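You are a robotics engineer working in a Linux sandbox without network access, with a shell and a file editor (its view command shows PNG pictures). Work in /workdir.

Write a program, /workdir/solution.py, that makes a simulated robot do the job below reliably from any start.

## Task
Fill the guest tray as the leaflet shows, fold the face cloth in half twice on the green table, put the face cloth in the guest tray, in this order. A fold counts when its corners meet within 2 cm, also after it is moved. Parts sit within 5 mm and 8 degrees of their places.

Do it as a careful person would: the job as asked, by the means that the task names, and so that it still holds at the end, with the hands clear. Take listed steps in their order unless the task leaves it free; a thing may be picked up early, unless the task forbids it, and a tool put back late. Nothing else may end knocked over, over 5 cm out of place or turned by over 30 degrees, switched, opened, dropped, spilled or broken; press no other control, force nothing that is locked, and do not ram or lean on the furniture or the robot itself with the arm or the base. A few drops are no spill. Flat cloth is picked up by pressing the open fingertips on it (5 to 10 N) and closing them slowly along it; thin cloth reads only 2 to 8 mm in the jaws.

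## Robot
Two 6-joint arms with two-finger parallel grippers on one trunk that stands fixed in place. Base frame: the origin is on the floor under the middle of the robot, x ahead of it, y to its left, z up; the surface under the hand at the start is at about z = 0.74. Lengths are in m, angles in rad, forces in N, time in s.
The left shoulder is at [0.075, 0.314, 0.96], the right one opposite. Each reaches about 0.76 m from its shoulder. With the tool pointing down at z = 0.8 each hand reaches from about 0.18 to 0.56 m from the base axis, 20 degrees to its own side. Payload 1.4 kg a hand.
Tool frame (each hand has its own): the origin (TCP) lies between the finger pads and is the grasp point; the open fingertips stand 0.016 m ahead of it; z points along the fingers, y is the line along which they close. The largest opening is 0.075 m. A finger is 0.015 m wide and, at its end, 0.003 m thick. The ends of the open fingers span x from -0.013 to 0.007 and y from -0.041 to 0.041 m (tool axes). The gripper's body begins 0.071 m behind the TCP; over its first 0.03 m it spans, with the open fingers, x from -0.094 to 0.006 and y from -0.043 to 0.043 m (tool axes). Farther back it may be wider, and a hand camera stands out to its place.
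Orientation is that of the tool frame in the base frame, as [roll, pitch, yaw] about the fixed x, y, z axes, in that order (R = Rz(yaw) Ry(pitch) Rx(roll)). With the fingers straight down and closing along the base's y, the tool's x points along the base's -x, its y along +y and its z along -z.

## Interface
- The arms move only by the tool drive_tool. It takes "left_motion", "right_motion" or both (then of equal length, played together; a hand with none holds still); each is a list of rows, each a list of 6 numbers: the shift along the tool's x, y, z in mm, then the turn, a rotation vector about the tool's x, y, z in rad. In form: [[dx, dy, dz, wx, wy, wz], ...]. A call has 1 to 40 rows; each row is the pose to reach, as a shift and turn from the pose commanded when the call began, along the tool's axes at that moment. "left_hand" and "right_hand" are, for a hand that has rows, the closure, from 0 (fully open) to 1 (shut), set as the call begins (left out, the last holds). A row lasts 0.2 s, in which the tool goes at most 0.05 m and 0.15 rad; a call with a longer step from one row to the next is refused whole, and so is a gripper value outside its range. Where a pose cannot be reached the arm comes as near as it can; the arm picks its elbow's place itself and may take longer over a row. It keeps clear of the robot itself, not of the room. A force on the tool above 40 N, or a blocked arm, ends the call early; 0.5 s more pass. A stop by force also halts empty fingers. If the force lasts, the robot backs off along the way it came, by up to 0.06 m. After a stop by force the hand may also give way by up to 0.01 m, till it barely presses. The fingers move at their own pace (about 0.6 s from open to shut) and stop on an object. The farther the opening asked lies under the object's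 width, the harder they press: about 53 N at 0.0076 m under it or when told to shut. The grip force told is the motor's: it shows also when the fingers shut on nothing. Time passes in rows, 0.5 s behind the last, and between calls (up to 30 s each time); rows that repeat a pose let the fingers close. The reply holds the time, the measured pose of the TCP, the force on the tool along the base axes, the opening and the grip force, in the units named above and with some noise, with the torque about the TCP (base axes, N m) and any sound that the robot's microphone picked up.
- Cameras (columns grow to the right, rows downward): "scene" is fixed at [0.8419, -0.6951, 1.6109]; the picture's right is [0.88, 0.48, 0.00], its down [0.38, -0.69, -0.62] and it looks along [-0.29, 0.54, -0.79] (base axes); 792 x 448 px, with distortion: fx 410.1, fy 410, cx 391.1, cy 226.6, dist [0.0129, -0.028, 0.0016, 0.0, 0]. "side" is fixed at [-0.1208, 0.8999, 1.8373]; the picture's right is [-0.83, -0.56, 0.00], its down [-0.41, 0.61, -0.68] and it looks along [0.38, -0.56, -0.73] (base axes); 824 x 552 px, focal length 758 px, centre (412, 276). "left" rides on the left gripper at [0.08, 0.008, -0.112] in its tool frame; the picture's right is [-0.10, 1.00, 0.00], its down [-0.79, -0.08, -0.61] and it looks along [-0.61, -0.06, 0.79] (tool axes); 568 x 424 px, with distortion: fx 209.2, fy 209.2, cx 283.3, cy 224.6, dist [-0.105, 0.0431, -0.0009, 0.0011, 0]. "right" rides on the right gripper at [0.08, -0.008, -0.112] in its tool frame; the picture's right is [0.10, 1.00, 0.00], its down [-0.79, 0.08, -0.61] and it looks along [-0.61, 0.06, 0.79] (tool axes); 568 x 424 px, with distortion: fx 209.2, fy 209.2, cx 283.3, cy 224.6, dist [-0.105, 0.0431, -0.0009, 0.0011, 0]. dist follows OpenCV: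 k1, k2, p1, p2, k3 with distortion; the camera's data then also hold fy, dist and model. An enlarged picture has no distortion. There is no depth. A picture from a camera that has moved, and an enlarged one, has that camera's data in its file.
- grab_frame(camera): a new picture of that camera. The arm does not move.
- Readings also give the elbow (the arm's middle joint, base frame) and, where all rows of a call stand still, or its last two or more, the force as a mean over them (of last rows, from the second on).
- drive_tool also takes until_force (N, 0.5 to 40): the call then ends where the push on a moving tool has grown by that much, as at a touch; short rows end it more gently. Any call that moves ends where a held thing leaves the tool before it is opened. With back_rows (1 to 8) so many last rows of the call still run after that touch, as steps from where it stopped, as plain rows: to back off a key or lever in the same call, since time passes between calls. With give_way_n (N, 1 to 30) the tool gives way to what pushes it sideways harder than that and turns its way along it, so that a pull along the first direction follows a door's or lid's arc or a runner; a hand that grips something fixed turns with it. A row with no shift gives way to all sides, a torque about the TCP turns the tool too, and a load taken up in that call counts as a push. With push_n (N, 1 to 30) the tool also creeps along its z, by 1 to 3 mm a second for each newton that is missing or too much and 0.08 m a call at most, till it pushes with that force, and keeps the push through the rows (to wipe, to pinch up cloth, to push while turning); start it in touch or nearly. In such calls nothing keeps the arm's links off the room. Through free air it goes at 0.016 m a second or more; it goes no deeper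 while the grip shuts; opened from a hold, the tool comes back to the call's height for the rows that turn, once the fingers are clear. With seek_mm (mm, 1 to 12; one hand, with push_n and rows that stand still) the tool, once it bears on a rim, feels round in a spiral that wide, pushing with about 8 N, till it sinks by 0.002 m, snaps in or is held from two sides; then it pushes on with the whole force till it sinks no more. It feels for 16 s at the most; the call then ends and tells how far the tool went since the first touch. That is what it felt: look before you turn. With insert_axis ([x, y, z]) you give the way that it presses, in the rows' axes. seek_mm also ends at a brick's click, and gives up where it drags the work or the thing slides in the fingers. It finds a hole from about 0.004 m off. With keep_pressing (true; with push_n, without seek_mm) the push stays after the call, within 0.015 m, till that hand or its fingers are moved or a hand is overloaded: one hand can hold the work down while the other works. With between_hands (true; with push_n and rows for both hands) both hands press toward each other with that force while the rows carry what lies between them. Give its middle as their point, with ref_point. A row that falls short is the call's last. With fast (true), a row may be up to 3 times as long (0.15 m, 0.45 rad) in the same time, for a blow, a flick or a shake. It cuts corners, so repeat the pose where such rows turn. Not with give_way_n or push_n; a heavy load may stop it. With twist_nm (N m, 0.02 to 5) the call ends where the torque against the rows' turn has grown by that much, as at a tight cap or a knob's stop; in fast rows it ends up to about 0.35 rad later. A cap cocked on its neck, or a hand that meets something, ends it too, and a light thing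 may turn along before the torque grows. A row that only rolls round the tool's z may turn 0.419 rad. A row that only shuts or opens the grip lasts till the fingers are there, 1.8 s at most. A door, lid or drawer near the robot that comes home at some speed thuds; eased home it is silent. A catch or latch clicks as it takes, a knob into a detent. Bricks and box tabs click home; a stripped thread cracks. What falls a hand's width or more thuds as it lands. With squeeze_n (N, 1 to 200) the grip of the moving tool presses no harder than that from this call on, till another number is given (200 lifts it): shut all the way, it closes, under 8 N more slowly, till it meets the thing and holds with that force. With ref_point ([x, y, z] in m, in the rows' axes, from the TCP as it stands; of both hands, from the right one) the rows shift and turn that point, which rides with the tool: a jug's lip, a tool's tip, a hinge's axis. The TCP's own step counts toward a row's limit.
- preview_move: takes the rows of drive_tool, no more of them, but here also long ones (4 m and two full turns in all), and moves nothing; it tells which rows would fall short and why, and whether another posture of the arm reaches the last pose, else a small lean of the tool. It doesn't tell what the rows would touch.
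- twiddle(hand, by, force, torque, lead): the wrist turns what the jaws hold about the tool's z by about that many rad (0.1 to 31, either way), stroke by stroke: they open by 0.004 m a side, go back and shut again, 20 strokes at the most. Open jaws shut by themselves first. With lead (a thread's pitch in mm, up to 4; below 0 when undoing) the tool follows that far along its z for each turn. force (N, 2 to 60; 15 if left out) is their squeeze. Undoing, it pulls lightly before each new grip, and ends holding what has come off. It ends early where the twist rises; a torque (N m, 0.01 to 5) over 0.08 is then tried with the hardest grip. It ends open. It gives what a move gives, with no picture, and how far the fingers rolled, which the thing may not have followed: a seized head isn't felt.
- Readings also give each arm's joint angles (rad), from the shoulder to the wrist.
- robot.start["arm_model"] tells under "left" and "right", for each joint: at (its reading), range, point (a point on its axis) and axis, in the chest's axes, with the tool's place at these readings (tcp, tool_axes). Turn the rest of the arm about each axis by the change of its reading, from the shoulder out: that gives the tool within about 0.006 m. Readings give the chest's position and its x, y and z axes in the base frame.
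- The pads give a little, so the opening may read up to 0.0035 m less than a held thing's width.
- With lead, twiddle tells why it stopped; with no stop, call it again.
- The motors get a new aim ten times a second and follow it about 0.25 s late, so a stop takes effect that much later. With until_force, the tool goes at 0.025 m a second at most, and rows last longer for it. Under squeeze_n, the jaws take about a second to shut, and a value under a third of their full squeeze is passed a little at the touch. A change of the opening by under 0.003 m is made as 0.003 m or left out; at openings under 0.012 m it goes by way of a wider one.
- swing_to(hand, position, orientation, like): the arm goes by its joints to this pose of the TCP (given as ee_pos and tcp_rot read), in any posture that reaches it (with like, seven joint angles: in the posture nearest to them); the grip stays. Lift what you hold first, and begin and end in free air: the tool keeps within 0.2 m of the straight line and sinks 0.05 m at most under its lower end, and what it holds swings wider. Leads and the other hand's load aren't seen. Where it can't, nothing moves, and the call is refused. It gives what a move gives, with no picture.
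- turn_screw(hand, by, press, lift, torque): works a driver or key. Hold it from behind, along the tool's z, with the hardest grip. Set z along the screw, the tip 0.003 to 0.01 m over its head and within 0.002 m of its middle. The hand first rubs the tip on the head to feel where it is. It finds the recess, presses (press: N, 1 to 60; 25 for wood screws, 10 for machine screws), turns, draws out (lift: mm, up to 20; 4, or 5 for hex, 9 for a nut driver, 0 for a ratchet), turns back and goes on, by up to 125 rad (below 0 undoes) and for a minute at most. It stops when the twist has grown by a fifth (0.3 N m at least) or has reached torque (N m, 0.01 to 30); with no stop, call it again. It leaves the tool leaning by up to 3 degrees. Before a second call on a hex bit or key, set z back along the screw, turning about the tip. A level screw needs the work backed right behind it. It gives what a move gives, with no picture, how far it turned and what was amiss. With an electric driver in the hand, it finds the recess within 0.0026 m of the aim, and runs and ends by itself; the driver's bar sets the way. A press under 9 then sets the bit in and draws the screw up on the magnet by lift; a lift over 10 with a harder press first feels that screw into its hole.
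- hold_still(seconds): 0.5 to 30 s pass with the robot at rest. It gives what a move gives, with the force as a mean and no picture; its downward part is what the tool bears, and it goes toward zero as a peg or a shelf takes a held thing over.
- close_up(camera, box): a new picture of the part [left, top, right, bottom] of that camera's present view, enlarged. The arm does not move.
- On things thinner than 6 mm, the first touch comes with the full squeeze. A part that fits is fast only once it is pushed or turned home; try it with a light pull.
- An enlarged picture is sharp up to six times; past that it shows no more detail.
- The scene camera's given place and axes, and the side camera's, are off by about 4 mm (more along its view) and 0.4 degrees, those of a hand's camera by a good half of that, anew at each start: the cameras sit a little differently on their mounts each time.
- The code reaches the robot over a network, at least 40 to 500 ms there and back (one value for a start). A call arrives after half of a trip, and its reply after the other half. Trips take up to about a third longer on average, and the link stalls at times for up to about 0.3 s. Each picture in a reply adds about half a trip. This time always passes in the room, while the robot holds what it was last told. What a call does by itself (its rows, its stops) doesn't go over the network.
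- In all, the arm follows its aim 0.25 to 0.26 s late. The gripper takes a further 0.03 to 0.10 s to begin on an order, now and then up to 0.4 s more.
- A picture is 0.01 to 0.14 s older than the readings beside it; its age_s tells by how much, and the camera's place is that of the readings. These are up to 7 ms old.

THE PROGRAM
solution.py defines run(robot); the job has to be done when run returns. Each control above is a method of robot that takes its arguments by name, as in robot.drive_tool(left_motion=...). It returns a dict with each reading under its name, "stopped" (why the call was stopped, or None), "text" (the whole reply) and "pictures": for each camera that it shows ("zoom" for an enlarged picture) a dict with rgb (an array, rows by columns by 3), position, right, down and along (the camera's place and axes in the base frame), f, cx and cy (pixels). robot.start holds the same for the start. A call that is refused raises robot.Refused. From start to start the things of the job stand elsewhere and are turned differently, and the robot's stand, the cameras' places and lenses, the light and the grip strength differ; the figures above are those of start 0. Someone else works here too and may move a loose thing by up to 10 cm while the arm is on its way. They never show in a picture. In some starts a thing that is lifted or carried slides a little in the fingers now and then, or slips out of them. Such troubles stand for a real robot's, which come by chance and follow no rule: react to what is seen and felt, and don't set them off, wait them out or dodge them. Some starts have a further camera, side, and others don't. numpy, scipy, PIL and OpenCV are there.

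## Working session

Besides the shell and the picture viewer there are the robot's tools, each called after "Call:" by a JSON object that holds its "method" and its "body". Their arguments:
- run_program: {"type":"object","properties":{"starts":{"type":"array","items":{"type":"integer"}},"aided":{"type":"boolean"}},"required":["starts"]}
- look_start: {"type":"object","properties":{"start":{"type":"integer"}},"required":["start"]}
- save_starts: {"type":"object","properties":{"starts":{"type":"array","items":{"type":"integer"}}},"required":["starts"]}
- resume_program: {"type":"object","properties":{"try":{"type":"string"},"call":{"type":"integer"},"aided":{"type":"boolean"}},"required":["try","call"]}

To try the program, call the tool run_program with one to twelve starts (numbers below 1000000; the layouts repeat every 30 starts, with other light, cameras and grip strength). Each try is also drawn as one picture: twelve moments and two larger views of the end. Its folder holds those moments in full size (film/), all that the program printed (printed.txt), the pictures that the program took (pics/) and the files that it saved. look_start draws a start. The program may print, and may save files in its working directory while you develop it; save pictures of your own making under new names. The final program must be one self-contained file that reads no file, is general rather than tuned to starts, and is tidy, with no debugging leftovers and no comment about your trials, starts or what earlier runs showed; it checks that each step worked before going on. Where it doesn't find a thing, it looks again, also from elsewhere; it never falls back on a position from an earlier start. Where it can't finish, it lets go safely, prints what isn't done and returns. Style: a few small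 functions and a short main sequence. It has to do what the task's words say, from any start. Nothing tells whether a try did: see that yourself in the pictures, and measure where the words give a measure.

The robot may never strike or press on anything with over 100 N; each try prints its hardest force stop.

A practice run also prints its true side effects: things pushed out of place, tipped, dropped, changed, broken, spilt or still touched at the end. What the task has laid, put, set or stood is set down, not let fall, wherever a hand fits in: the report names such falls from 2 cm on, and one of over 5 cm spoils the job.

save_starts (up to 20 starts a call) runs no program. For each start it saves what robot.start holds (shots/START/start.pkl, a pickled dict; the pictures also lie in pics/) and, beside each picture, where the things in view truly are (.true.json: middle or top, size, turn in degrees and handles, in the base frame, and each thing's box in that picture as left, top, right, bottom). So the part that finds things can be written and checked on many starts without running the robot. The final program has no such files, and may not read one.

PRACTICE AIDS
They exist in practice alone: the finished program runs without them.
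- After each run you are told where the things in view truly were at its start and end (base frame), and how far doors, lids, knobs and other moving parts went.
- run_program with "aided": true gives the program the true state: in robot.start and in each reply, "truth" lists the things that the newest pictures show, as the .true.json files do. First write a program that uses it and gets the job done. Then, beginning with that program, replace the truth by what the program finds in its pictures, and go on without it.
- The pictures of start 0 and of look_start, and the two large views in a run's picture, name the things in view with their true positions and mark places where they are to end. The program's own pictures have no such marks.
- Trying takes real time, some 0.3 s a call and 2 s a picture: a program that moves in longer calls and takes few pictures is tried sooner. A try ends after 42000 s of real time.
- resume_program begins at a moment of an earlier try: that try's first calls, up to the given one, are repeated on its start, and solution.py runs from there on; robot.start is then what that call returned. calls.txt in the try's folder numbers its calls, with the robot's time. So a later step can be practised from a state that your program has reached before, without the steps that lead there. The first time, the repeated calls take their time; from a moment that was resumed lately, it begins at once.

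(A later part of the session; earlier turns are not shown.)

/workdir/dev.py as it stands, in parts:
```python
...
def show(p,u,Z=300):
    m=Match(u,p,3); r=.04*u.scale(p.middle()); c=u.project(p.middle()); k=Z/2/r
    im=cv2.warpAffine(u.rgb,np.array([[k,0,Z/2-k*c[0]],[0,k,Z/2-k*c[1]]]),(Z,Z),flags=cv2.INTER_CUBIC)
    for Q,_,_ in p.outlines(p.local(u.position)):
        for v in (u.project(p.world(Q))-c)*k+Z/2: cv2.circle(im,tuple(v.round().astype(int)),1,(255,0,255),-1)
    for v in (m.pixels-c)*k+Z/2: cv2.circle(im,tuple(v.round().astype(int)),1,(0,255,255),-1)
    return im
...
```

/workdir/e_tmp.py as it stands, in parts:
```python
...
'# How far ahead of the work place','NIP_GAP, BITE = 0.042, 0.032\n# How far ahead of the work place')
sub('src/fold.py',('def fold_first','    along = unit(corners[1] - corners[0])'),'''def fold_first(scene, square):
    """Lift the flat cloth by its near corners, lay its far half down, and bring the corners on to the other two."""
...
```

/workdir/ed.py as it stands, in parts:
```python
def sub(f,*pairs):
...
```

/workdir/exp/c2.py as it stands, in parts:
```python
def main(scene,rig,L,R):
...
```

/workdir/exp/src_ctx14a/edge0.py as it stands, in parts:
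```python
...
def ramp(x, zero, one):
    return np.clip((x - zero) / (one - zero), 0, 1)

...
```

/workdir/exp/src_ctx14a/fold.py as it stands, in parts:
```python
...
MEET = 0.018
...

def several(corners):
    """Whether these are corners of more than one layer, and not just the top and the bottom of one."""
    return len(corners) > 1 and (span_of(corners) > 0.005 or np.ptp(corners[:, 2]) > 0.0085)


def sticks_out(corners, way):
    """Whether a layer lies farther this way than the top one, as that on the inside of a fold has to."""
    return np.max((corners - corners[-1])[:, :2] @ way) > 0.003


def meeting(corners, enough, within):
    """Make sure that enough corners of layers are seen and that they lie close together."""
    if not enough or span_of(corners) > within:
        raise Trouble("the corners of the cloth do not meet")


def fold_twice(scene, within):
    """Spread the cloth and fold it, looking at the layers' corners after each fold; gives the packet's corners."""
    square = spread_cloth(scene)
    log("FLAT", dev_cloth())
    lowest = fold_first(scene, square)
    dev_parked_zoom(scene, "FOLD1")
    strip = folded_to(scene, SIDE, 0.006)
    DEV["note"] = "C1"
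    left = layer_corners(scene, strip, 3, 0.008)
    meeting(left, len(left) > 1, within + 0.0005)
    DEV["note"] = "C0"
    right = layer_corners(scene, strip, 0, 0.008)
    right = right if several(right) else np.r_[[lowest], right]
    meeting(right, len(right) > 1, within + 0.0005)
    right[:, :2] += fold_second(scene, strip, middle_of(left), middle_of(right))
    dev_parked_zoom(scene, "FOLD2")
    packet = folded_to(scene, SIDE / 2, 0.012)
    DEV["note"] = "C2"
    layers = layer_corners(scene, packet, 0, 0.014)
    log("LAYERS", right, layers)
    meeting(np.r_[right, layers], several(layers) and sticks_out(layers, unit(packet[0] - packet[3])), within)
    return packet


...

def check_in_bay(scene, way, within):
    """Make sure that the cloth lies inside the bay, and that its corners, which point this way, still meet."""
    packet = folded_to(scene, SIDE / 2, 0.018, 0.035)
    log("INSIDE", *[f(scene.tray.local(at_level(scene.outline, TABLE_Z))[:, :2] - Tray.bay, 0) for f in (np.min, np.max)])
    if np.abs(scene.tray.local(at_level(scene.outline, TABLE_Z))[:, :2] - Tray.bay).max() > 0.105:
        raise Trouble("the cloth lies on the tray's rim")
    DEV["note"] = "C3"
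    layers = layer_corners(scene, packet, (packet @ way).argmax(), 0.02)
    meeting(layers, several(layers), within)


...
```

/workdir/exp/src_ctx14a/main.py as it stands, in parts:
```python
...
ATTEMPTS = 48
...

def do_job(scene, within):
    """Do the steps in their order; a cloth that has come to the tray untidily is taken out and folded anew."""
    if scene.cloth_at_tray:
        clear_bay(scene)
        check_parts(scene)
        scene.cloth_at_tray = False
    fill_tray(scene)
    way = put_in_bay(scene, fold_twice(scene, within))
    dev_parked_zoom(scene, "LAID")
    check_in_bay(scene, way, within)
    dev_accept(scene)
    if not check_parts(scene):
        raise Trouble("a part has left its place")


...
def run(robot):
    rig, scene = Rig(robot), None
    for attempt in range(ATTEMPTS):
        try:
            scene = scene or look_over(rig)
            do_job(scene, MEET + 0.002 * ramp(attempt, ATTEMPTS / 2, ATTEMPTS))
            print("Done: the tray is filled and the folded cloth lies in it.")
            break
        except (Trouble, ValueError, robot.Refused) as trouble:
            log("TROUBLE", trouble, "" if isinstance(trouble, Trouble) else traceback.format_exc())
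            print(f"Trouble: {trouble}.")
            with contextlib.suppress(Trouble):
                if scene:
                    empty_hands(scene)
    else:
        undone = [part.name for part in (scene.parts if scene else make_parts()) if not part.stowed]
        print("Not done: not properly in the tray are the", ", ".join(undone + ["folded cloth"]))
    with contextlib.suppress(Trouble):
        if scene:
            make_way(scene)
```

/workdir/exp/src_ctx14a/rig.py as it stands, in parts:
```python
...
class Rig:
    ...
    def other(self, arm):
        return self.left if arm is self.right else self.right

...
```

```bash
cd /workdir && python3 - <<'E'
from ed import sub
sub('src/fold.py',
("def several(corners):","def sticks_out"),
'''def count_layers(corners):
    """How many layers these corners belong to at least; the top and the bottom of one layer may both show."""
    distinct = []
    for corner in corners:
        if all(np.linalg.norm((corner - other)[:2]) > 0.005 or abs(corner[2] - other[2]) > 0.0085 for other in distinct):
            distinct.append(corner)
    return len(distinct)


''',
"right if several(right) else","right if count_layers(right) > 1 else",
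"several(layers) and sticks_out","count_layers(layers) > 1 and sticks_out",
"def check_in_bay(scene, way, within):","def check_in_bay(scene, way, within, fewest):",
"meeting(layers, several(layers), within)","meeting(layers, count_layers(layers) >= fewest, within)")
sub('src/main.py',
"def do_job(scene, within):","def do_job(scene, spent):",
'''    """Do the steps in their order; a cloth that has come to the tray untidily is taken out and folded anew."""
''','''    """Do the steps in their order; the checks of the folds keep less margin when a large share of the attempts is spent."""
    within = MEET + 0.002 * ramp(spent, 0.5, 1)
''',
"check_in_bay(scene, way, within)","check_in_bay(scene, way, within, 3 if spent < 0.33 else 2)",
"do_job(scene, MEET + 0.002 * ramp(attempt, ATTEMPTS / 2, ATTEMPTS))","do_job(scene, attempt / ATTEMPTS)")
E
python3 final.py /tmp/final.py && sed -n 1,640p /tmp/final.py
```

```text
unused ['run'] ['run'] set()
shadows in turn {'angle'}
shadows in wrap {'angle'}
shadows in spaced {'angle', 'way'}
shadows in find_oblong {'angle'}
shadows in find_tray {'angle'}
shadows in likeness {'way'}
shadows in leeway_to_turn {'angle'}
shadows in best_approach {'angle'}
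shadows in leftwards {'way'}
shadows in angle_of {'way'}
shadows in sight_corner {'angle'}
shadows in shifted {'way'}
shadows in footings {'way'}
shadows in is_free {'way'}
shadows in let_go {'way'}
shadows in smooth_out {'way'}
shadows in lay_by_edge {'way'}
shadows in lay_by_tip {'way'}
shadows in spread_cloth {'way'}
shadows in stroke {'angle'}
shadows in edge_starts {'angle', 'way'}
shadows in lay_lower_half {'way'}
shadows in fold_second {'angle', 'way'}
shadows in sticks_out {'way'}
shadows in ways_into_bay {'way'}
shadows in put_in_bay {'way'}
shadows in check_in_bay {'way'}
shadows in do_job {'way'}
shadows in follow {'way'}
unused in outlines {'eye'}
2422 lines; longest 140 9
"""Fill the guest tray, fold the face cloth in half twice, and lay it in the tray.

The arms are first calibrated on the edges of the table and the tray. Each part is then found, picked and set
into its seat under a hand's camera. The crumpled cloth is spread, folded and carried to the tray's bay; its
corners are looked at after each of these steps, and it is folded anew unless they meet.
"""
import contextlib
import itertools
import re

import cv2
import numpy as np
from scipy import ndimage
from scipy.linalg import block_diag
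from scipy.spatial import ConvexHull, cKDTree
from scipy.spatial.transform import Rotation

# ---------------------------------------------------------------- kinematics

TABLE_Z = 0.74
SIDES = {"left": 1, "right": -1}
BASE_X, BASE_Y, SHOULDER_Z, SHOULDER_OUT = 0.06, 0.3, 0.96, 0.02
UPPER_ARM, FOREARM, FOREARM_BEND, WRIST = 0.264, np.hypot(0.245, 0.06), np.arctan2(0.06, 0.245), 0.074
WRIST_TO_TCP = np.array([0.044, 0.0, 0.1663])
TOOL_AT_REST = np.array([[0.0, 0, 1], [0, 1, 0], [-1, 0, 0]])
UP = np.array([0.0, 0.0, 1.0])


def turn(axis, angle):
    """Rotation matrix about the x (0), y (1) or z (2) axis."""
    i, j = (axis + 1) % 3, (axis + 2) % 3
    m = np.eye(3)
    m[i, i] = m[j, j] = np.cos(angle)
    m[j, i] = np.sin(angle)
    m[i, j] = -m[j, i]
    return m


def unit(v):
    v = np.asarray(v, float)
    return v / np.maximum(np.linalg.norm(v, axis=-1, keepdims=True), 1e-12)


def wrap(angle):
    return (angle + np.pi) % (2 * np.pi) - np.pi


def hand_axes(heading, lean=0.0, roll=0.0):
    """Tool axes: fingers down, leant towards the heading, then rolled about themselves."""
    return turn(2, heading) @ turn(1, np.pi - lean) @ turn(2, -roll)


def forward(side, q):
    """TCP position and tool axes for six joint angles."""
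    s = SIDES[side]
    a1, a2, a3 = q[1], q[1] + q[2] - FOREARM_BEND, q[1] + q[2] + q[3]
    out = SHOULDER_OUT + UPPER_ARM * np.sin(a1) + FOREARM * np.sin(a2) + WRIST * np.sin(a3)
    high = SHOULDER_Z + UPPER_ARM * np.cos(a1) + FOREARM * np.cos(a2) + WRIST * np.cos(a3)
    swivel = turn(2, -s * q[0])
    axes = swivel @ turn(1, a3 - np.pi / 2) @ turn(2, s * (q[4] - np.pi / 2)) @ turn(0, -s * q[5]) @ TOOL_AT_REST
    return np.array([BASE_X, s * BASE_Y, high]) + out * swivel[:, 0] + axes @ WRIST_TO_TCP, axes


def inverse(side, position, axes):
    """Six joint angles for a TCP pose, or None beyond the arm's length."""
    s = SIDES[side]
    w = position - axes @ WRIST_TO_TCP - [BASE_X, s * BASE_Y, SHOULDER_Z]
    swivel = np.arctan2(w[1], w[0])
    m = turn(2, -swivel) @ axes @ TOOL_AT_REST.T
    a3 = np.arctan2(-m[2, 0], m[0, 0]) + np.pi / 2
    out, high = np.hypot(w[0], w[1]) - SHOULDER_OUT - WRIST * np.sin(a3), w[2] - WRIST * np.cos(a3)
    cos_bend = (out ** 2 + high ** 2 - UPPER_ARM ** 2 - FOREARM ** 2) / (2 * UPPER_ARM * FOREARM)
    if abs(cos_bend) > 1:
        return None
    bend = np.arccos(cos_bend)
    a1 = np.arctan2(out, high) - np.arctan2(FOREARM * np.sin(bend), UPPER_ARM + FOREARM * np.cos(bend))
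    return np.array([-s * swivel, a1, bend + FOREARM_BEND, wrap(a3 - a1 - bend - FOREARM_BEND),
                     np.pi / 2 + s * np.arcsin(np.clip(m[1, 0], -1, 1)), -s * np.arctan2(-m[1, 2], m[1, 1])])


def jacobian(side, q):
    """Shift and turn of the TCP, in base axes, per radian of each joint."""
    p, axes = forward(side, q)
    columns = []
    for step in np.eye(6) * 1e-5:
        p2, axes2 = forward(side, q + step)
        d = axes2 @ axes.T
        columns.append(np.r_[p2 - p, d[2, 1], d[0, 2], d[1, 0]] / 1e-5)
    return np.array(columns).T


# ------------------------------------------------------------------ pictures

class View:
    """One picture with its camera's pose (axes: right, down, along as columns)."""

    def __init__(self, picture):
        self.rgb = picture["rgb"]
        self.size = np.array(self.rgb.shape[1::-1])
        self.position = np.array(picture["position"], float)
        self.axes = Rotation.from_matrix(np.array([picture[k] for k in ("right", "down", "along")]).T).as_matrix()
        self.focal = np.array([picture["f"], picture.get("fy", picture["f"])])
        self.centre = np.array([picture["cx"], picture["cy"]]) - 0.5
        self.dist = np.array(picture.get("dist", np.zeros(5)), float)

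    def project(self, points, pose=None):
        """Pixels of points; those behind or far beside the camera land far outside the picture."""
        position, axes = pose or (self.position, self.axes)
        c = (np.asarray(points, float) - position) @ axes
        depth = np.maximum(c[..., 2], 1e-4)
        x, y = c[..., 0] / depth, c[..., 1] / depth
        k1, k2, p1, p2, k3 = self.dist
        r2 = np.minimum(x * x + y * y, 4.0)
        gain = 1 + r2 * (k1 + r2 * (k2 + r2 * k3))
        xc, yc = np.clip(x, -2, 2), np.clip(y, -2, 2)
        return np.stack([x * gain + 2 * p1 * xc * yc + p2 * (r2 + 2 * xc * xc),
                         y * gain + 2 * p2 * xc * yc + p1 * (r2 + 2 * yc * yc)], -1) * self.focal + self.centre

    def rays(self, pixels):
        flat = ((np.asarray(pixels, float) - self.centre) / self.focal).reshape(-1, 1, 2)
        flat = cv2.undistortPointsIter(flat, np.eye(3), self.dist, None, None, (cv2.TERM_CRITERIA_COUNT, 30, 0))
        return unit(np.c_[flat[:, 0], np.ones(len(flat))] @ self.axes.T).reshape(*np.shape(pixels)[:-1], 3)

    def on_level(self, pixels, z):
        """Where the rays of the pixels meet the level z."""
        rays = self.rays(pixels)
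        return self.position + rays * ((z - self.position[2]) / np.minimum(rays[..., 2:], -1e-3))

    def inside(self, pixels, margin=0):
        return np.all((pixels >= margin) & (pixels <= self.size - 1 - margin), -1)

    def scale(self, points):
        """Pixels per metre at the points."""
        return self.focal[0] / np.maximum((points - self.position) @ self.axes[:, 2], 0.01)


def sample(image, pixels):
    """Bilinear values of an image at pixels of any shape."""
    flat = np.clip(pixels.reshape(-1, 2), -1e4, 1e4).astype(np.float32)
    grid = np.resize(flat, (-(-max(len(flat), 1) // 512), 512, 2))
    values = cv2.remap(image, grid, None, cv2.INTER_LINEAR, borderMode=cv2.BORDER_REPLICATE)
    return values.reshape(-1, *image.shape[2:])[:len(flat)].reshape(*pixels.shape[:-1], *image.shape[2:])


# ----------------------------------------------------------------- the robot

OPENING = 0.075
TIP = 0.016
BACKLASH = np.array([2.5, 0.5, 0.3, 0.5, 2.0, 1.2]) / 1000


class Trouble(Exception):
    """A step did not work."""


class Slip(Trouble):
    """What was between the fingers has left them."""


class Unknown:
    """Numbers that are fitted to pictures, with a Gaussian prior."""

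    def __init__(self, value, spread):
        self.value = np.array(value, float)
        self.prior = self.value.copy()
        self.spread = np.broadcast_to(spread, self.value.shape)


def spin(vector):
    return cv2.Rodrigues(np.array(vector, float))[0]


def ring(radius, count=48):
    angles = np.arange(count) * 2 * np.pi / count
    return radius * np.c_[np.cos(angles), np.sin(angles)]


def block(low, high, step=0.015):
    """Points that fill a box."""
    spans = [np.linspace(a, b, int(np.ceil(abs(b - a) / step)) + 1) for a, b in zip(low, high)]
    return np.stack(np.meshgrid(*spans, indexing="ij"), -1).reshape(-1, len(spans))


def rod(a, b, radius):
    """Points on a cylinder from a to b."""
    across = np.linalg.svd(np.subtract(b, a)[None])[2][1:]
    return (np.linspace(a, b, 5)[:, None] + ring(radius, 8) @ across).reshape(-1, 3)


def plate(*sections):
    """Points on a finger from its sections (z, least x, inner y, outer y)."""
    cuts = np.concatenate([np.linspace(a, b, 4) for a, b in zip(sections, sections[1:])])
    return np.concatenate([block((x, inner, z), (0.006, outer, z)) for z, x, inner, outer in cuts])


FINGER = [plate((TIP, -0.005, 0, 0.003), (-0.012, -0.031, 0.001, 0.007)),
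          plate((-0.012, -0.031, 0.001, 0.007), (-0.037, -0.054, 0.002, 0.016)),
          plate((-0.037, -0.054, 0.002, 0.016), (-0.053, -0.096, 0.004, 0.022), (-0.085, -0.096, 0.005, 0.029))]
HAND = [block((-0.096, -0.046, -0.102), (0.006, 0.046, -0.066), 0.025),
        rod((-0.044, 0, -0.1), (-0.044, 0, -0.17), 0.032),
        block((-0.02, -0.014, -0.13), (0.08, 0.014, -0.118), 0.03),
        block((-0.012, -0.018, -0.012), (0.012, 0.018, 0.012)) @ turn(1, 0.66) + [0.0875, 0, -0.123]]


def hand_solids(position, axes, gap):
    """The fingers, the gripper's body and, last, its camera, as convex clouds of points."""
    fingers = [(piece + [0, gap / 2, 0]) * [1, s, 1] for piece in FINGER for s in (1, -1)]
    return [points @ axes.T + position for points in fingers + HAND]


HULL = np.concatenate(hand_solids(0, np.eye(3), 0.05))
HULL = HULL[ConvexHull(HULL).vertices]
TRUNK = [block((-0.08, -0.42, 0.81), (0.13, 0.42, 0.88), 0.08), rod((0, 0, 0.88), (0, 0, 1.7), 0.04)]


class Arm:
    """An arm's readings, its command, and the calibration that gives its true pose."""

    def __init__(self, side, start):
        self.side = side
        self.base = np.array([BASE_X, SIDES[side] * BASE_Y, SHOULDER_Z])
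        self.limits = np.delete(start["arm_model"][side]["range"], 2, 0) + [0.03, -0.03]
        self.limits[2, 0] = FOREARM_BEND + 0.12
        self.offsets = Unknown([0, 0.012, 0, 0, 0, 0], [0.015, 0.015, 0.015, 0.07, 0.03, 0.05])
        self.stand = Unknown([0, 0, 0, 0, -0.015], [0.015, 0.005, 0.005, 0.01, 0.01])
        self.mount = Unknown(np.zeros(6), [0.003] * 3 + [0.004] * 3)
        self.way, self.trim = np.ones(6), np.zeros(6)
        self.read(start)
        self.goal = self.q.copy()
        self.sent = self.adrift = self.parked = self.parked_bulk = self.load = self.hold = None

    def read(self, reply):
        self.reading = np.delete(reply[self.side + "_joint angles"], 2)
        self.q = self.reading - BACKLASH * self.way
        self.gap = reply[self.side + "_finger_gap"]

    def bend(self, q):
        """How far the joints truly are from their readings."""
        pitch = q[1] + q[2] + q[3]
        return self.offsets.value + [0, 0, 0, 0.012 * np.sin(pitch), 0.0075 * (q[4] - np.pi / 2) * np.cos(pitch), 0]

    def pose(self, q=None):
        """True TCP position and tool axes."""
        q = self.q if q is None else q
        position, axes = forward(self.side, q + self.bend(q))
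        tilt = spin([*self.stand.value[3:], 0])
        return tilt @ (position - self.base) + self.base + self.stand.value[:3], tilt @ axes

    def aim(self):
        return self.pose(self.goal)

    def solve(self, position, axes, margin=0.0):
        """Joint readings that put the tool truly at the pose, or None."""
        tilt = spin([*self.stand.value[3:], 0])
        q = inverse(self.side, (position - self.base - self.stand.value[:3]) @ tilt + self.base, tilt.T @ axes)
        if q is not None:
            q = q - self.bend(q - self.bend(q))
            if np.all(q > self.limits[:, 0] + margin) and np.all(q < self.limits[:, 1] - margin):
                return q
        return None

    def bearing(self, point):
        return np.arctan2(point[1] - self.base[1], point[0] - self.base[0])

    def distance(self, point):
        return np.hypot(point[1] - self.base[1], point[0] - self.base[0])

    def solids(self, q=None, gap=None):
        """The links and the hand as convex clouds of points."""
        q = self.q if q is None else q
        out = turn(2, -SIDES[self.side] * q[0])[:, 0]
        pitches = np.cumsum(q[1:4]) - [0, FOREARM_BEND, 0]
        links = np.outer(np.sin(pitches), out) + np.outer(np.cos(pitches), UP)
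        shoulder = self.base + SHOULDER_OUT * out
        elbow, wrist, knuckle = shoulder + np.cumsum(links * [[UPPER_ARM], [FOREARM], [WRIST]], 0)
        over, ahead = (np.sin(a) * UP - np.cos(a) * out for a in pitches[1:])
        return [rod(shoulder - 0.05 * links[0], elbow + 0.05 * links[0], 0.05),
                rod(elbow + 0.03 * over - 0.04 * links[1], wrist + 0.035 * links[1], 0.055),
                rod(knuckle - 0.04 * ahead, knuckle + 0.1 * ahead, 0.043),
                *hand_solids(*self.pose(q), self.gap if gap is None else gap)]

    def leeway(self, q):
        """How much nearer to its trunk the robot would let the hand come."""
        position, axes = forward(self.side, q)
        return box_distance(HULL @ axes.T + position, *TRUNK[0][[0, -1]]).min() - 0.036

    def bulk(self, q):
        return cKDTree(np.concatenate(self.solids(q)))

    def lead(self):
        """What the command must be ahead of the goal for the joints to overcome their friction."""
        reach = self.distance(forward(self.side, self.goal)[0])
        up = np.array([5.5, 7 + 32 * reach, 15, 14.5, 13.5, 13]) / 1000
        down = np.array([5.5, max(75 * reach - 4.5, 12), 21, 15.5, 14, 13]) / 1000
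        return np.where(self.way > 0, up, -down) + self.way * BACKLASH + self.trim

    def command(self, goal):
        """Take the next goal; the joint command that brings the arm there."""
        step = goal - self.goal
        back = step * self.way < -0.0005
        self.way[back] *= -1
        self.trim[back] = 0
        self.goal = goal.copy()
        return goal + self.lead()

    def nudge(self, step):
        """Aim the resting joints a small step on, with the lead that they were found to need."""
        back, on = step * self.way < 0, step * self.way > 0
        self.trim += self.goal - self.q
        self.trim[on] = (np.maximum(self.trim * self.way, -0.003) * self.way)[on]
        self.way[back] *= -1
        self.trim[back] = -0.002 * self.way[back]
        self.goal = self.q + step


class Rig:
    """Moves the arms along joint paths, and takes pictures."""

    def __init__(self, robot):
        self.robot = robot
        self.arms = self.left, self.right = [Arm(side, robot.start) for side in SIDES]
        self.scene_error = Unknown(np.zeros(6), [0.004, 0.004, 0.008] + [0.007] * 3)
        self.tints, self.screen = {}, None
        self.lenses = {camera: View(robot.start["pictures"][camera]) for camera in ("scene", *SIDES)}
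< truncated lines 357-370 >
...ng), True
        with contextlib.suppress(self.robot.Refused):
            reply = self.robot.swing_to(hand=arm.side, position=arm.sent[0].tolist(),
                                        orientation=Rotation.from_matrix(arm.sent[1]).as_euler("xyz").tolist(),
                                        like=np.insert(arm.reading, 2, 0).tolist())
            arm.adrift = bool(self.read(reply)["stopped"])
        arm.goal, arm.trim = arm.q.copy(), np.zeros(6)

    def play(self, paths, gaps=None, squeeze=None):
        """Run equally long joint paths, and set the finger gaps as they begin."""
        poses = {arm: [arm.sent] + [forward(arm.side, arm.command(q)) for q in path] for arm, path in paths.items()}
        poses = spaced(poses, 0.048, 0.145)
        for row in range(0, len(next(iter(poses.values()))), 40):
            call = {arm.side + "_hand": float(np.clip(1 - gap / OPENING, 0, 1)) for arm, gap in (gaps or {}).items()}
            call.update({"squeeze_n": squeeze} if squeeze else {})
            for arm in paths:
                origin, axes = arm.sent
                batch = poses[arm][row:row + 40]
                call[arm.side + "_motion"] = [
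                    np.r_[(p - origin) @ axes * 1000, Rotation.from_matrix(axes.T @ r).as_rotvec()].tolist()
                    for p, r in batch]
                arm.sent = batch[-1]
            reply = self.read(self.robot.drive_tool(**call))
            misses = [float(miss) for miss in re.findall(r"short by ([\d.]+) m", reply["text"])]
            if reply["stopped"] or misses:
                for arm in self.arms:
                    self.take_over(arm)
                if "left the tool" in str(reply["stopped"]):
                    raise Slip("the load has slipped")
                if reply["stopped"] or max(misses) > 0.012:
                    raise Trouble("the move was cut short")
                return
        for arm in paths:
            if arm.adrift and arm.pose()[0][2] > TABLE_Z + 0.07:
                self.take_over(arm)

    def follow(self, waypoints, speed=0.15, **grip):
        """Move tools in straight lines through equally many true poses."""
        poses = spaced({arm: [arm.aim(), *way] for arm, way in waypoints.items()}, speed / 5, min(speed, 0.11))
        paths = {arm: [arm.solve(*pose) for pose in way] for arm, way in poses.items()}
        if any(q is None for path in paths.values() for q in path):
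            raise Trouble("a pose is out of reach")
        self.play(paths, **grip)

    def swing(self, goals, **grip):
        """Move arms evenly by their joints."""
        count = 1 + int(max(np.abs(q - arm.goal).max() for arm, q in goals.items()) / 0.1)
        self.play({arm: np.linspace(arm.goal, q, count + 1)[1:] for arm, q in goals.items()}, **grip)

    def grip(self, gaps, squeeze=None, rows=3):
        self.play({arm: [arm.goal] * rows for arm in gaps}, gaps, squeeze)

    def rest(self, seconds=0.5):
        self.read(self.robot.hold_still(seconds=seconds))

    def settle(self, arm, position, within, joints=range(5), weights=(1, 1, 1), rounds=3):
        """Work off what friction has left between the TCP and a position, with as few joints as will do."""
        for _ in range(rounds):
            miss = (position - arm.pose()[0]) * weights
            if np.linalg.norm(miss) < within:
                break
            if np.abs(arm.goal - arm.q).max() > 0.025:
                self.follow({arm: [(arm.aim()[0] + 0.8 * miss, arm.aim()[1])] * 3})
                continue
            levers = jacobian(arm.side, arm.q)[:3] * np.c_[list(weights)]
            options = []
            for chosen in map(list, itertools.chain(*[itertools.combinations(joints, count) for count in (1, 2, 3)])):
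                step = np.zeros(6)
                step[chosen] = np.clip(np.linalg.lstsq(levers[:, chosen], miss, rcond=0.05)[0], -0.04, 0.04)
                cost = np.sum((miss - levers @ step) ** 2) + np.sum((0.002 * levers[:, chosen]) ** 2) + 0.03 ** 2 * step @ step
                options.append((cost, step))
            arm.nudge(min(options, key=first)[1])
            self.play({arm: [arm.goal] * 3})

    def other(self, arm):
        return self.left if arm is self.right else self.right

    def clearance(self, arm, points, neighbour=None):
        """Distance from points of one arm to the trunk, its own base and the other arm, parked unless given."""
        return np.minimum.reduce([box_distance(points, *TRUNK[0][[0, -1]]) - 0.012,
                                  box_distance(points - arm.base, (0, 0, -0.1), (0, 0, 0)) - 0.085,
                                  (neighbour or self.other(arm).parked_bulk).query(points, distance_upper_bound=0.07)[0] - 0.025])

    def look(self, arm=None, around=None):
        """A picture from a hand's camera or the scene camera, enlarged to show the given points."""
        camera = arm.side if arm else "scene"
        lens = self.lenses[camera]
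        box = None
        if around is not None:
            pixels = lens.project(around, eye_pose(arm, arm.q) if arm else None)
            middle, half = (pixels.max(0) + pixels.min(0)) / 2, np.ptp(pixels, axis=0) / 2
            half = lens.size * max(*(half / lens.size), 1 / 12)
            if half[0] < 0.45 * lens.size[0]:
                middle = np.clip(middle, half, lens.size - half)
                box = np.r_[middle - half, middle + half].round().astype(int).tolist()
        if box:
            picture = self.robot.close_up(camera=camera, box=box)["pictures"]["zoom"]
        else:
            picture = self.robot.grab_frame(camera=camera)["pictures"][camera]
        return Shot(picture, self, arm)


def spaced(poses, step, angle):
    """Poses after the first, with more in between, so that no tool goes farther than step or turns more than angle."""
    result = {arm: [] for arm in poses}
    for i in range(len(next(iter(poses.values()))) - 1):
        legs = {arm: (way[i + 1][0] - way[i][0], Rotation.from_matrix(way[i + 1][1] @ way[i][1].T).as_rotvec())
                for arm, way in poses.items()}
        count = 1 + int(max(max(np.linalg.norm(d) / step, np.linalg.norm(w) / angle) for d, w in legs.values()))
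        for arm, (d, w) in legs.items():
            position, axes = poses[arm][i]
            result[arm] += [(position + d * t, spin(w * t) @ axes) for t in np.arange(1, count + 1) / count]
    return result


def nudged(position, axes, error):
    return position + axes @ error[:3], axes @ spin(error[3:])


def eye_pose(arm, q):
    position, axes = arm.pose(q)
    return nudged(position + axes @ arm.eye[0], axes @ arm.eye[1], arm.mount.value)


class Shot(View):
    """A picture whose camera pose follows the calibration, with what the robot hides marked."""

    def __init__(self, picture, rig, arm):
        super().__init__(picture)
        self.arm, self.q = arm, arm.q.copy() if arm else None
        self.given, self.screen = (self.position, self.axes), rig.screen
        self.error = Unknown(np.zeros(6), [0.0007] * 3 + [0.0025] * 3) if arm else rig.scene_error
        self.unknowns = [self.error] + ([arm.offsets, arm.stand, arm.mount] if arm else [])
        self.position, self.axes = self.pose()
        self.smooth = cv2.GaussianBlur(self.rgb.astype(np.float32), (0, 0), 0.8)
        self.hidden = np.zeros(self.rgb.shape[:2], np.uint8)
        for solid in TRUNK + [s for other in rig.arms for s in (other.solids()[3:-2] if other is arm else other.solids())]:
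            self.hide(solid)
        self.tint = rig.tints[arm] = table_tint(self, rig.tints.get(arm))

    def pose(self):
        return nudged(*(eye_pose(self.arm, self.q) if self.arm else self.given), self.error.value)

    def hide(self, solid, margin=0.001):
        solid = solid[(solid - self.position) @ self.axes[:, 2] > 0.02]
        if len(solid) > 2:
            hull = cv2.convexHull(np.clip(self.project(solid), -2e4, 2e4).astype(np.int32))
            cv2.fillConvexPoly(self.hidden, hull, 255)
            cv2.polylines(self.hidden, [hull], True, 255, int(3 + 2 * margin * self.scale(solid).mean()))

    def open(self, pixels):
        """Which pixels lie in the picture and are not hidden."""
        return self.inside(pixels, 2) & (sample(self.hidden, pixels) == 0)

    def sees(self, points):
        """Which points are hidden neither by the robot nor by the leaflet."""
        ways = self.position - points
        ways = ways * np.minimum(1, 0.27 / np.maximum(ways[..., 2:], 1e-3))
        blocked = [self.screen.clearance(points + share * ways) < 0.01 for share in np.linspace(0.05, 1, 12)]
        return self.open(self.project(points)) & ~np.any(blocked, 0)

    def colours(self, pixels=None):
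        """Colours relative to the table's."""
        return chroma(self.smooth if pixels is None else sample(self.smooth, pixels)) - self.tint

    def painted(self, paint):
        """How well each pixel suits a colour."""
        return paint(self.colours()).astype(np.float32)


# ------------------------------------------------------- colours and outlines

def chroma(rgb):
    """Log ratios of red and of blue to green, and log brightness."""
    logs = np.log(np.asarray(rgb, np.float32) + 6)
    return np.stack([logs[..., 0] - logs[..., 1], logs[..., 2] - logs[..., 1], logs[..., 1]], -1)


def table_tint(shot, known):
    """The table's colour in a picture: the commonest one ahead of the robot, or the one nearest to the known."""
    pixels = block((0, 0), shot.size - 1, 6)
    ground = shot.on_level(pixels, TABLE_Z)
    ahead = shot.open(pixels) & (np.abs(ground[:, 0] - 0.58) < 0.3) & (np.abs(ground[:, 1]) < 0.45)
    colours = chroma(sample(shot.smooth, pixels[ahead]))
    colours = colours[(colours[:, 2] > 4.0) & (colours[:, 2] < 5.5)]
    if known is None:
        counts, a, b = np.histogram2d(colours[:, 0], colours[:, 1], 80, [[-0.7, 0.2], [-0.8, 0.3]])
        greenness = ramp(-a[:-1, None] - b[None, :-1], 0.1, 0.3)
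        i, j = np.unravel_index((ndimage.gaussian_filter(counts, 2) * greenness).argmax(), counts.shape)
        known = np.array([a[i], b[j], 5.0], np.float32)
    near = colours[(np.abs(colours[:, 0] - known[0]) < 0.05) & (np.abs(colours[:, 1] - known[1]) < 0.1)]
    return np.median(near, 0) if len(near) > 100 else known


def first(pair):
    return pair[0]


def ramp(x, zero, one):
    return np.clip((x - zero) / (one - zero), 0, 1)


def band(x, a, b, c, d):
    return ramp(x, a, b) * ramp(x, d, c)


def is_table(c):
    return ramp(c[..., 0] + 0.3 * np.maximum(c[..., 1], -0.1), 0.13, 0.07) * ramp(np.abs(c[..., 1]), 0.32, 0.22)


def is_wood(c):
    return ramp(c[..., 0], 0.14, 0.24) * ramp(c[..., 0], 0.75, 0.6) * ramp(c[..., 1], 0.05, -0.05)


def is_cloth(c):
    return ramp(c[..., 0], 0.04, 0.12) * ramp(c[..., 0], 0.7, 0.55) * ramp(c[..., 1], 0.28, 0.4)


def oblong(x, y):
    return np.array([[x, y], [-x, y], [-x, -y], [x, -y]]) / 2


def at_level(xy, z):
    xy = np.asarray(xy, float)[..., :2]
    return np.concatenate([xy, np.broadcast_to(z, xy.shape[:-1])[..., None]], -1)


def along_loop(loop, step):
    """Evenly spaced points on a closed line, and its tangents there."""
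    legs = np.roll(loop, -1, 0) - loop
    ends = np.cumsum(np.linalg.norm(legs, axis=1))
    at = np.arange(step / 2, ends[-1], step)
    i = np.searchsorted(ends, at)
    return loop[i] + legs[i] - unit(legs[i]) * (ends[i] - at)[:, None], unit(legs[i])


def silhouette(corners, eye, step):
    """Points and anticlockwise tangents of a convex body's outline as seen from the eye."""
    sight = unit(unit(corners - eye).mean(0))
    across = np.linalg.svd(sight[None])[2][1]
    flat = (corners - eye) @ np.array([across, np.cross(across, sight), sight]).T
    hull = cv2.convexHull((1000 * flat[:, :2] / np.maximum(flat[:, 2:], 1e-3)).astype(np.float32), returnPoints=False)
    return along_loop(corners[hull[:, 0]], step)


def find_edges(shot, points, tangents, reach, score):
    """Search across an outline for edges whose inner and outer colours score; indices, pixels and normals."""
    pixels = shot.project(points)
    normals = unit(shot.project(points + 1e-4 * tangents) - pixels)[:, ::-1] * [-1, 1]
    gap = 5
    offsets = np.arange(-int(2 * reach) - gap, int(2 * reach) + gap + 1) / 2
    lines = pixels[:, None] + offsets[:, None] * normals[:, None]
    rgb, colours, free = sample(shot.smooth, lines), shot.colours(lines), shot.open(lines)
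    slope = np.linalg.norm(rgb[:, gap + 1:1 - gap] - rgb[:, gap - 1:-1 - gap], axis=-1)
    peak = (slope >= ndimage.maximum_filter1d(slope, 3, axis=1)) & free[:, :-2 * gap] & free[:, 2 * gap:]
    peak[:, [0, -1]] = False
    merit = peak * score(colours[:, :-2 * gap], colours[:, 2 * gap:]) * slope / (slope + 6)
    merit /= 1 + 0.5 * (offsets[gap:-gap] / reach) ** 2
    rows = np.flatnonzero(merit.max(1) > 0.2)
    best = merit.argmax(1)[rows]
    a, b, c = (slope[rows, best + k] for k in (-1, 0, 1))
    shift = offsets[best + gap] + 0.25 * (c - a) / np.maximum(2 * b - a - c, 1e-6)
    return rows, pixels[rows] + shift[:, None] * normals[rows], normals[rows]


class Match:
    """The edges of a body found in a shot; called, it gives how many pixels each is off the model."""

    def __init__(self, shot, body, reach):
        self.shot, self.body, self.unknowns = shot, body, shot.unknowns + [body.place]
        origin, axes = body.pose()
        found, self.expected = [], 0
        for points, tangents, score in body.outlines((shot.position - origin) @ axes):
            world = points @ axes.T + origin
            rows, pixels, normals = find_edges(shot, world, tangents @ axes.T, reach, score)
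            found.append((points[rows], pixels, normals))
            self.expected += shot.open(shot.project(world)).sum()
        self.points, self.pixels, self.normals = map(np.concatenate, zip(*found))

    def __call__(self):
        origin, axes = self.body.pose()
        return np.sum((self.shot.project(self.points @ axes.T + origin, self.shot.pose()) - self.pixels) * self.normals, 1)


def adjust(matches, free, noise):
    """One robust Gauss-Newton step of the free unknowns."""
    firsts = dict(zip(free, np.cumsum([0] + [len(u.value) for u in free])))
    slope = np.concatenate([(u.value - u.prior) / u.spread for u in free])
    curve = np.eye(len(slope))
    for match in matches:
        miss, index, columns = match(), [], []
        for u in filter(firsts.__contains__, match.unknowns):
            for i in range(len(u.value)):
                u.value[i] += 1e-6
                columns.append((match() - miss) * 1e6 * u.spread[i])
                u.value[i] -= 1e-6
                index.append(firsts[u] + i)
        if index:
            weighted = np.array(columns) / (noise ** 2 + miss ** 2) / 3
            curve[np.ix_(index, index)] += weighted @ np.array(columns).T
            slope[index] += weighted @ miss
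    step = np.linalg.solve(curve, slope)
    for u in free:
```

```bash
cd /workdir && python3 final.py | tail -2 && python3 -c "import solution" && df -h /workdir | tail -1 && du -sh runs
```

```text
unused in outlines {'eye'}
2422 lines; longest 140 9
/dev/vda        252G   11G   71G  14% /
8.9G	runs
```

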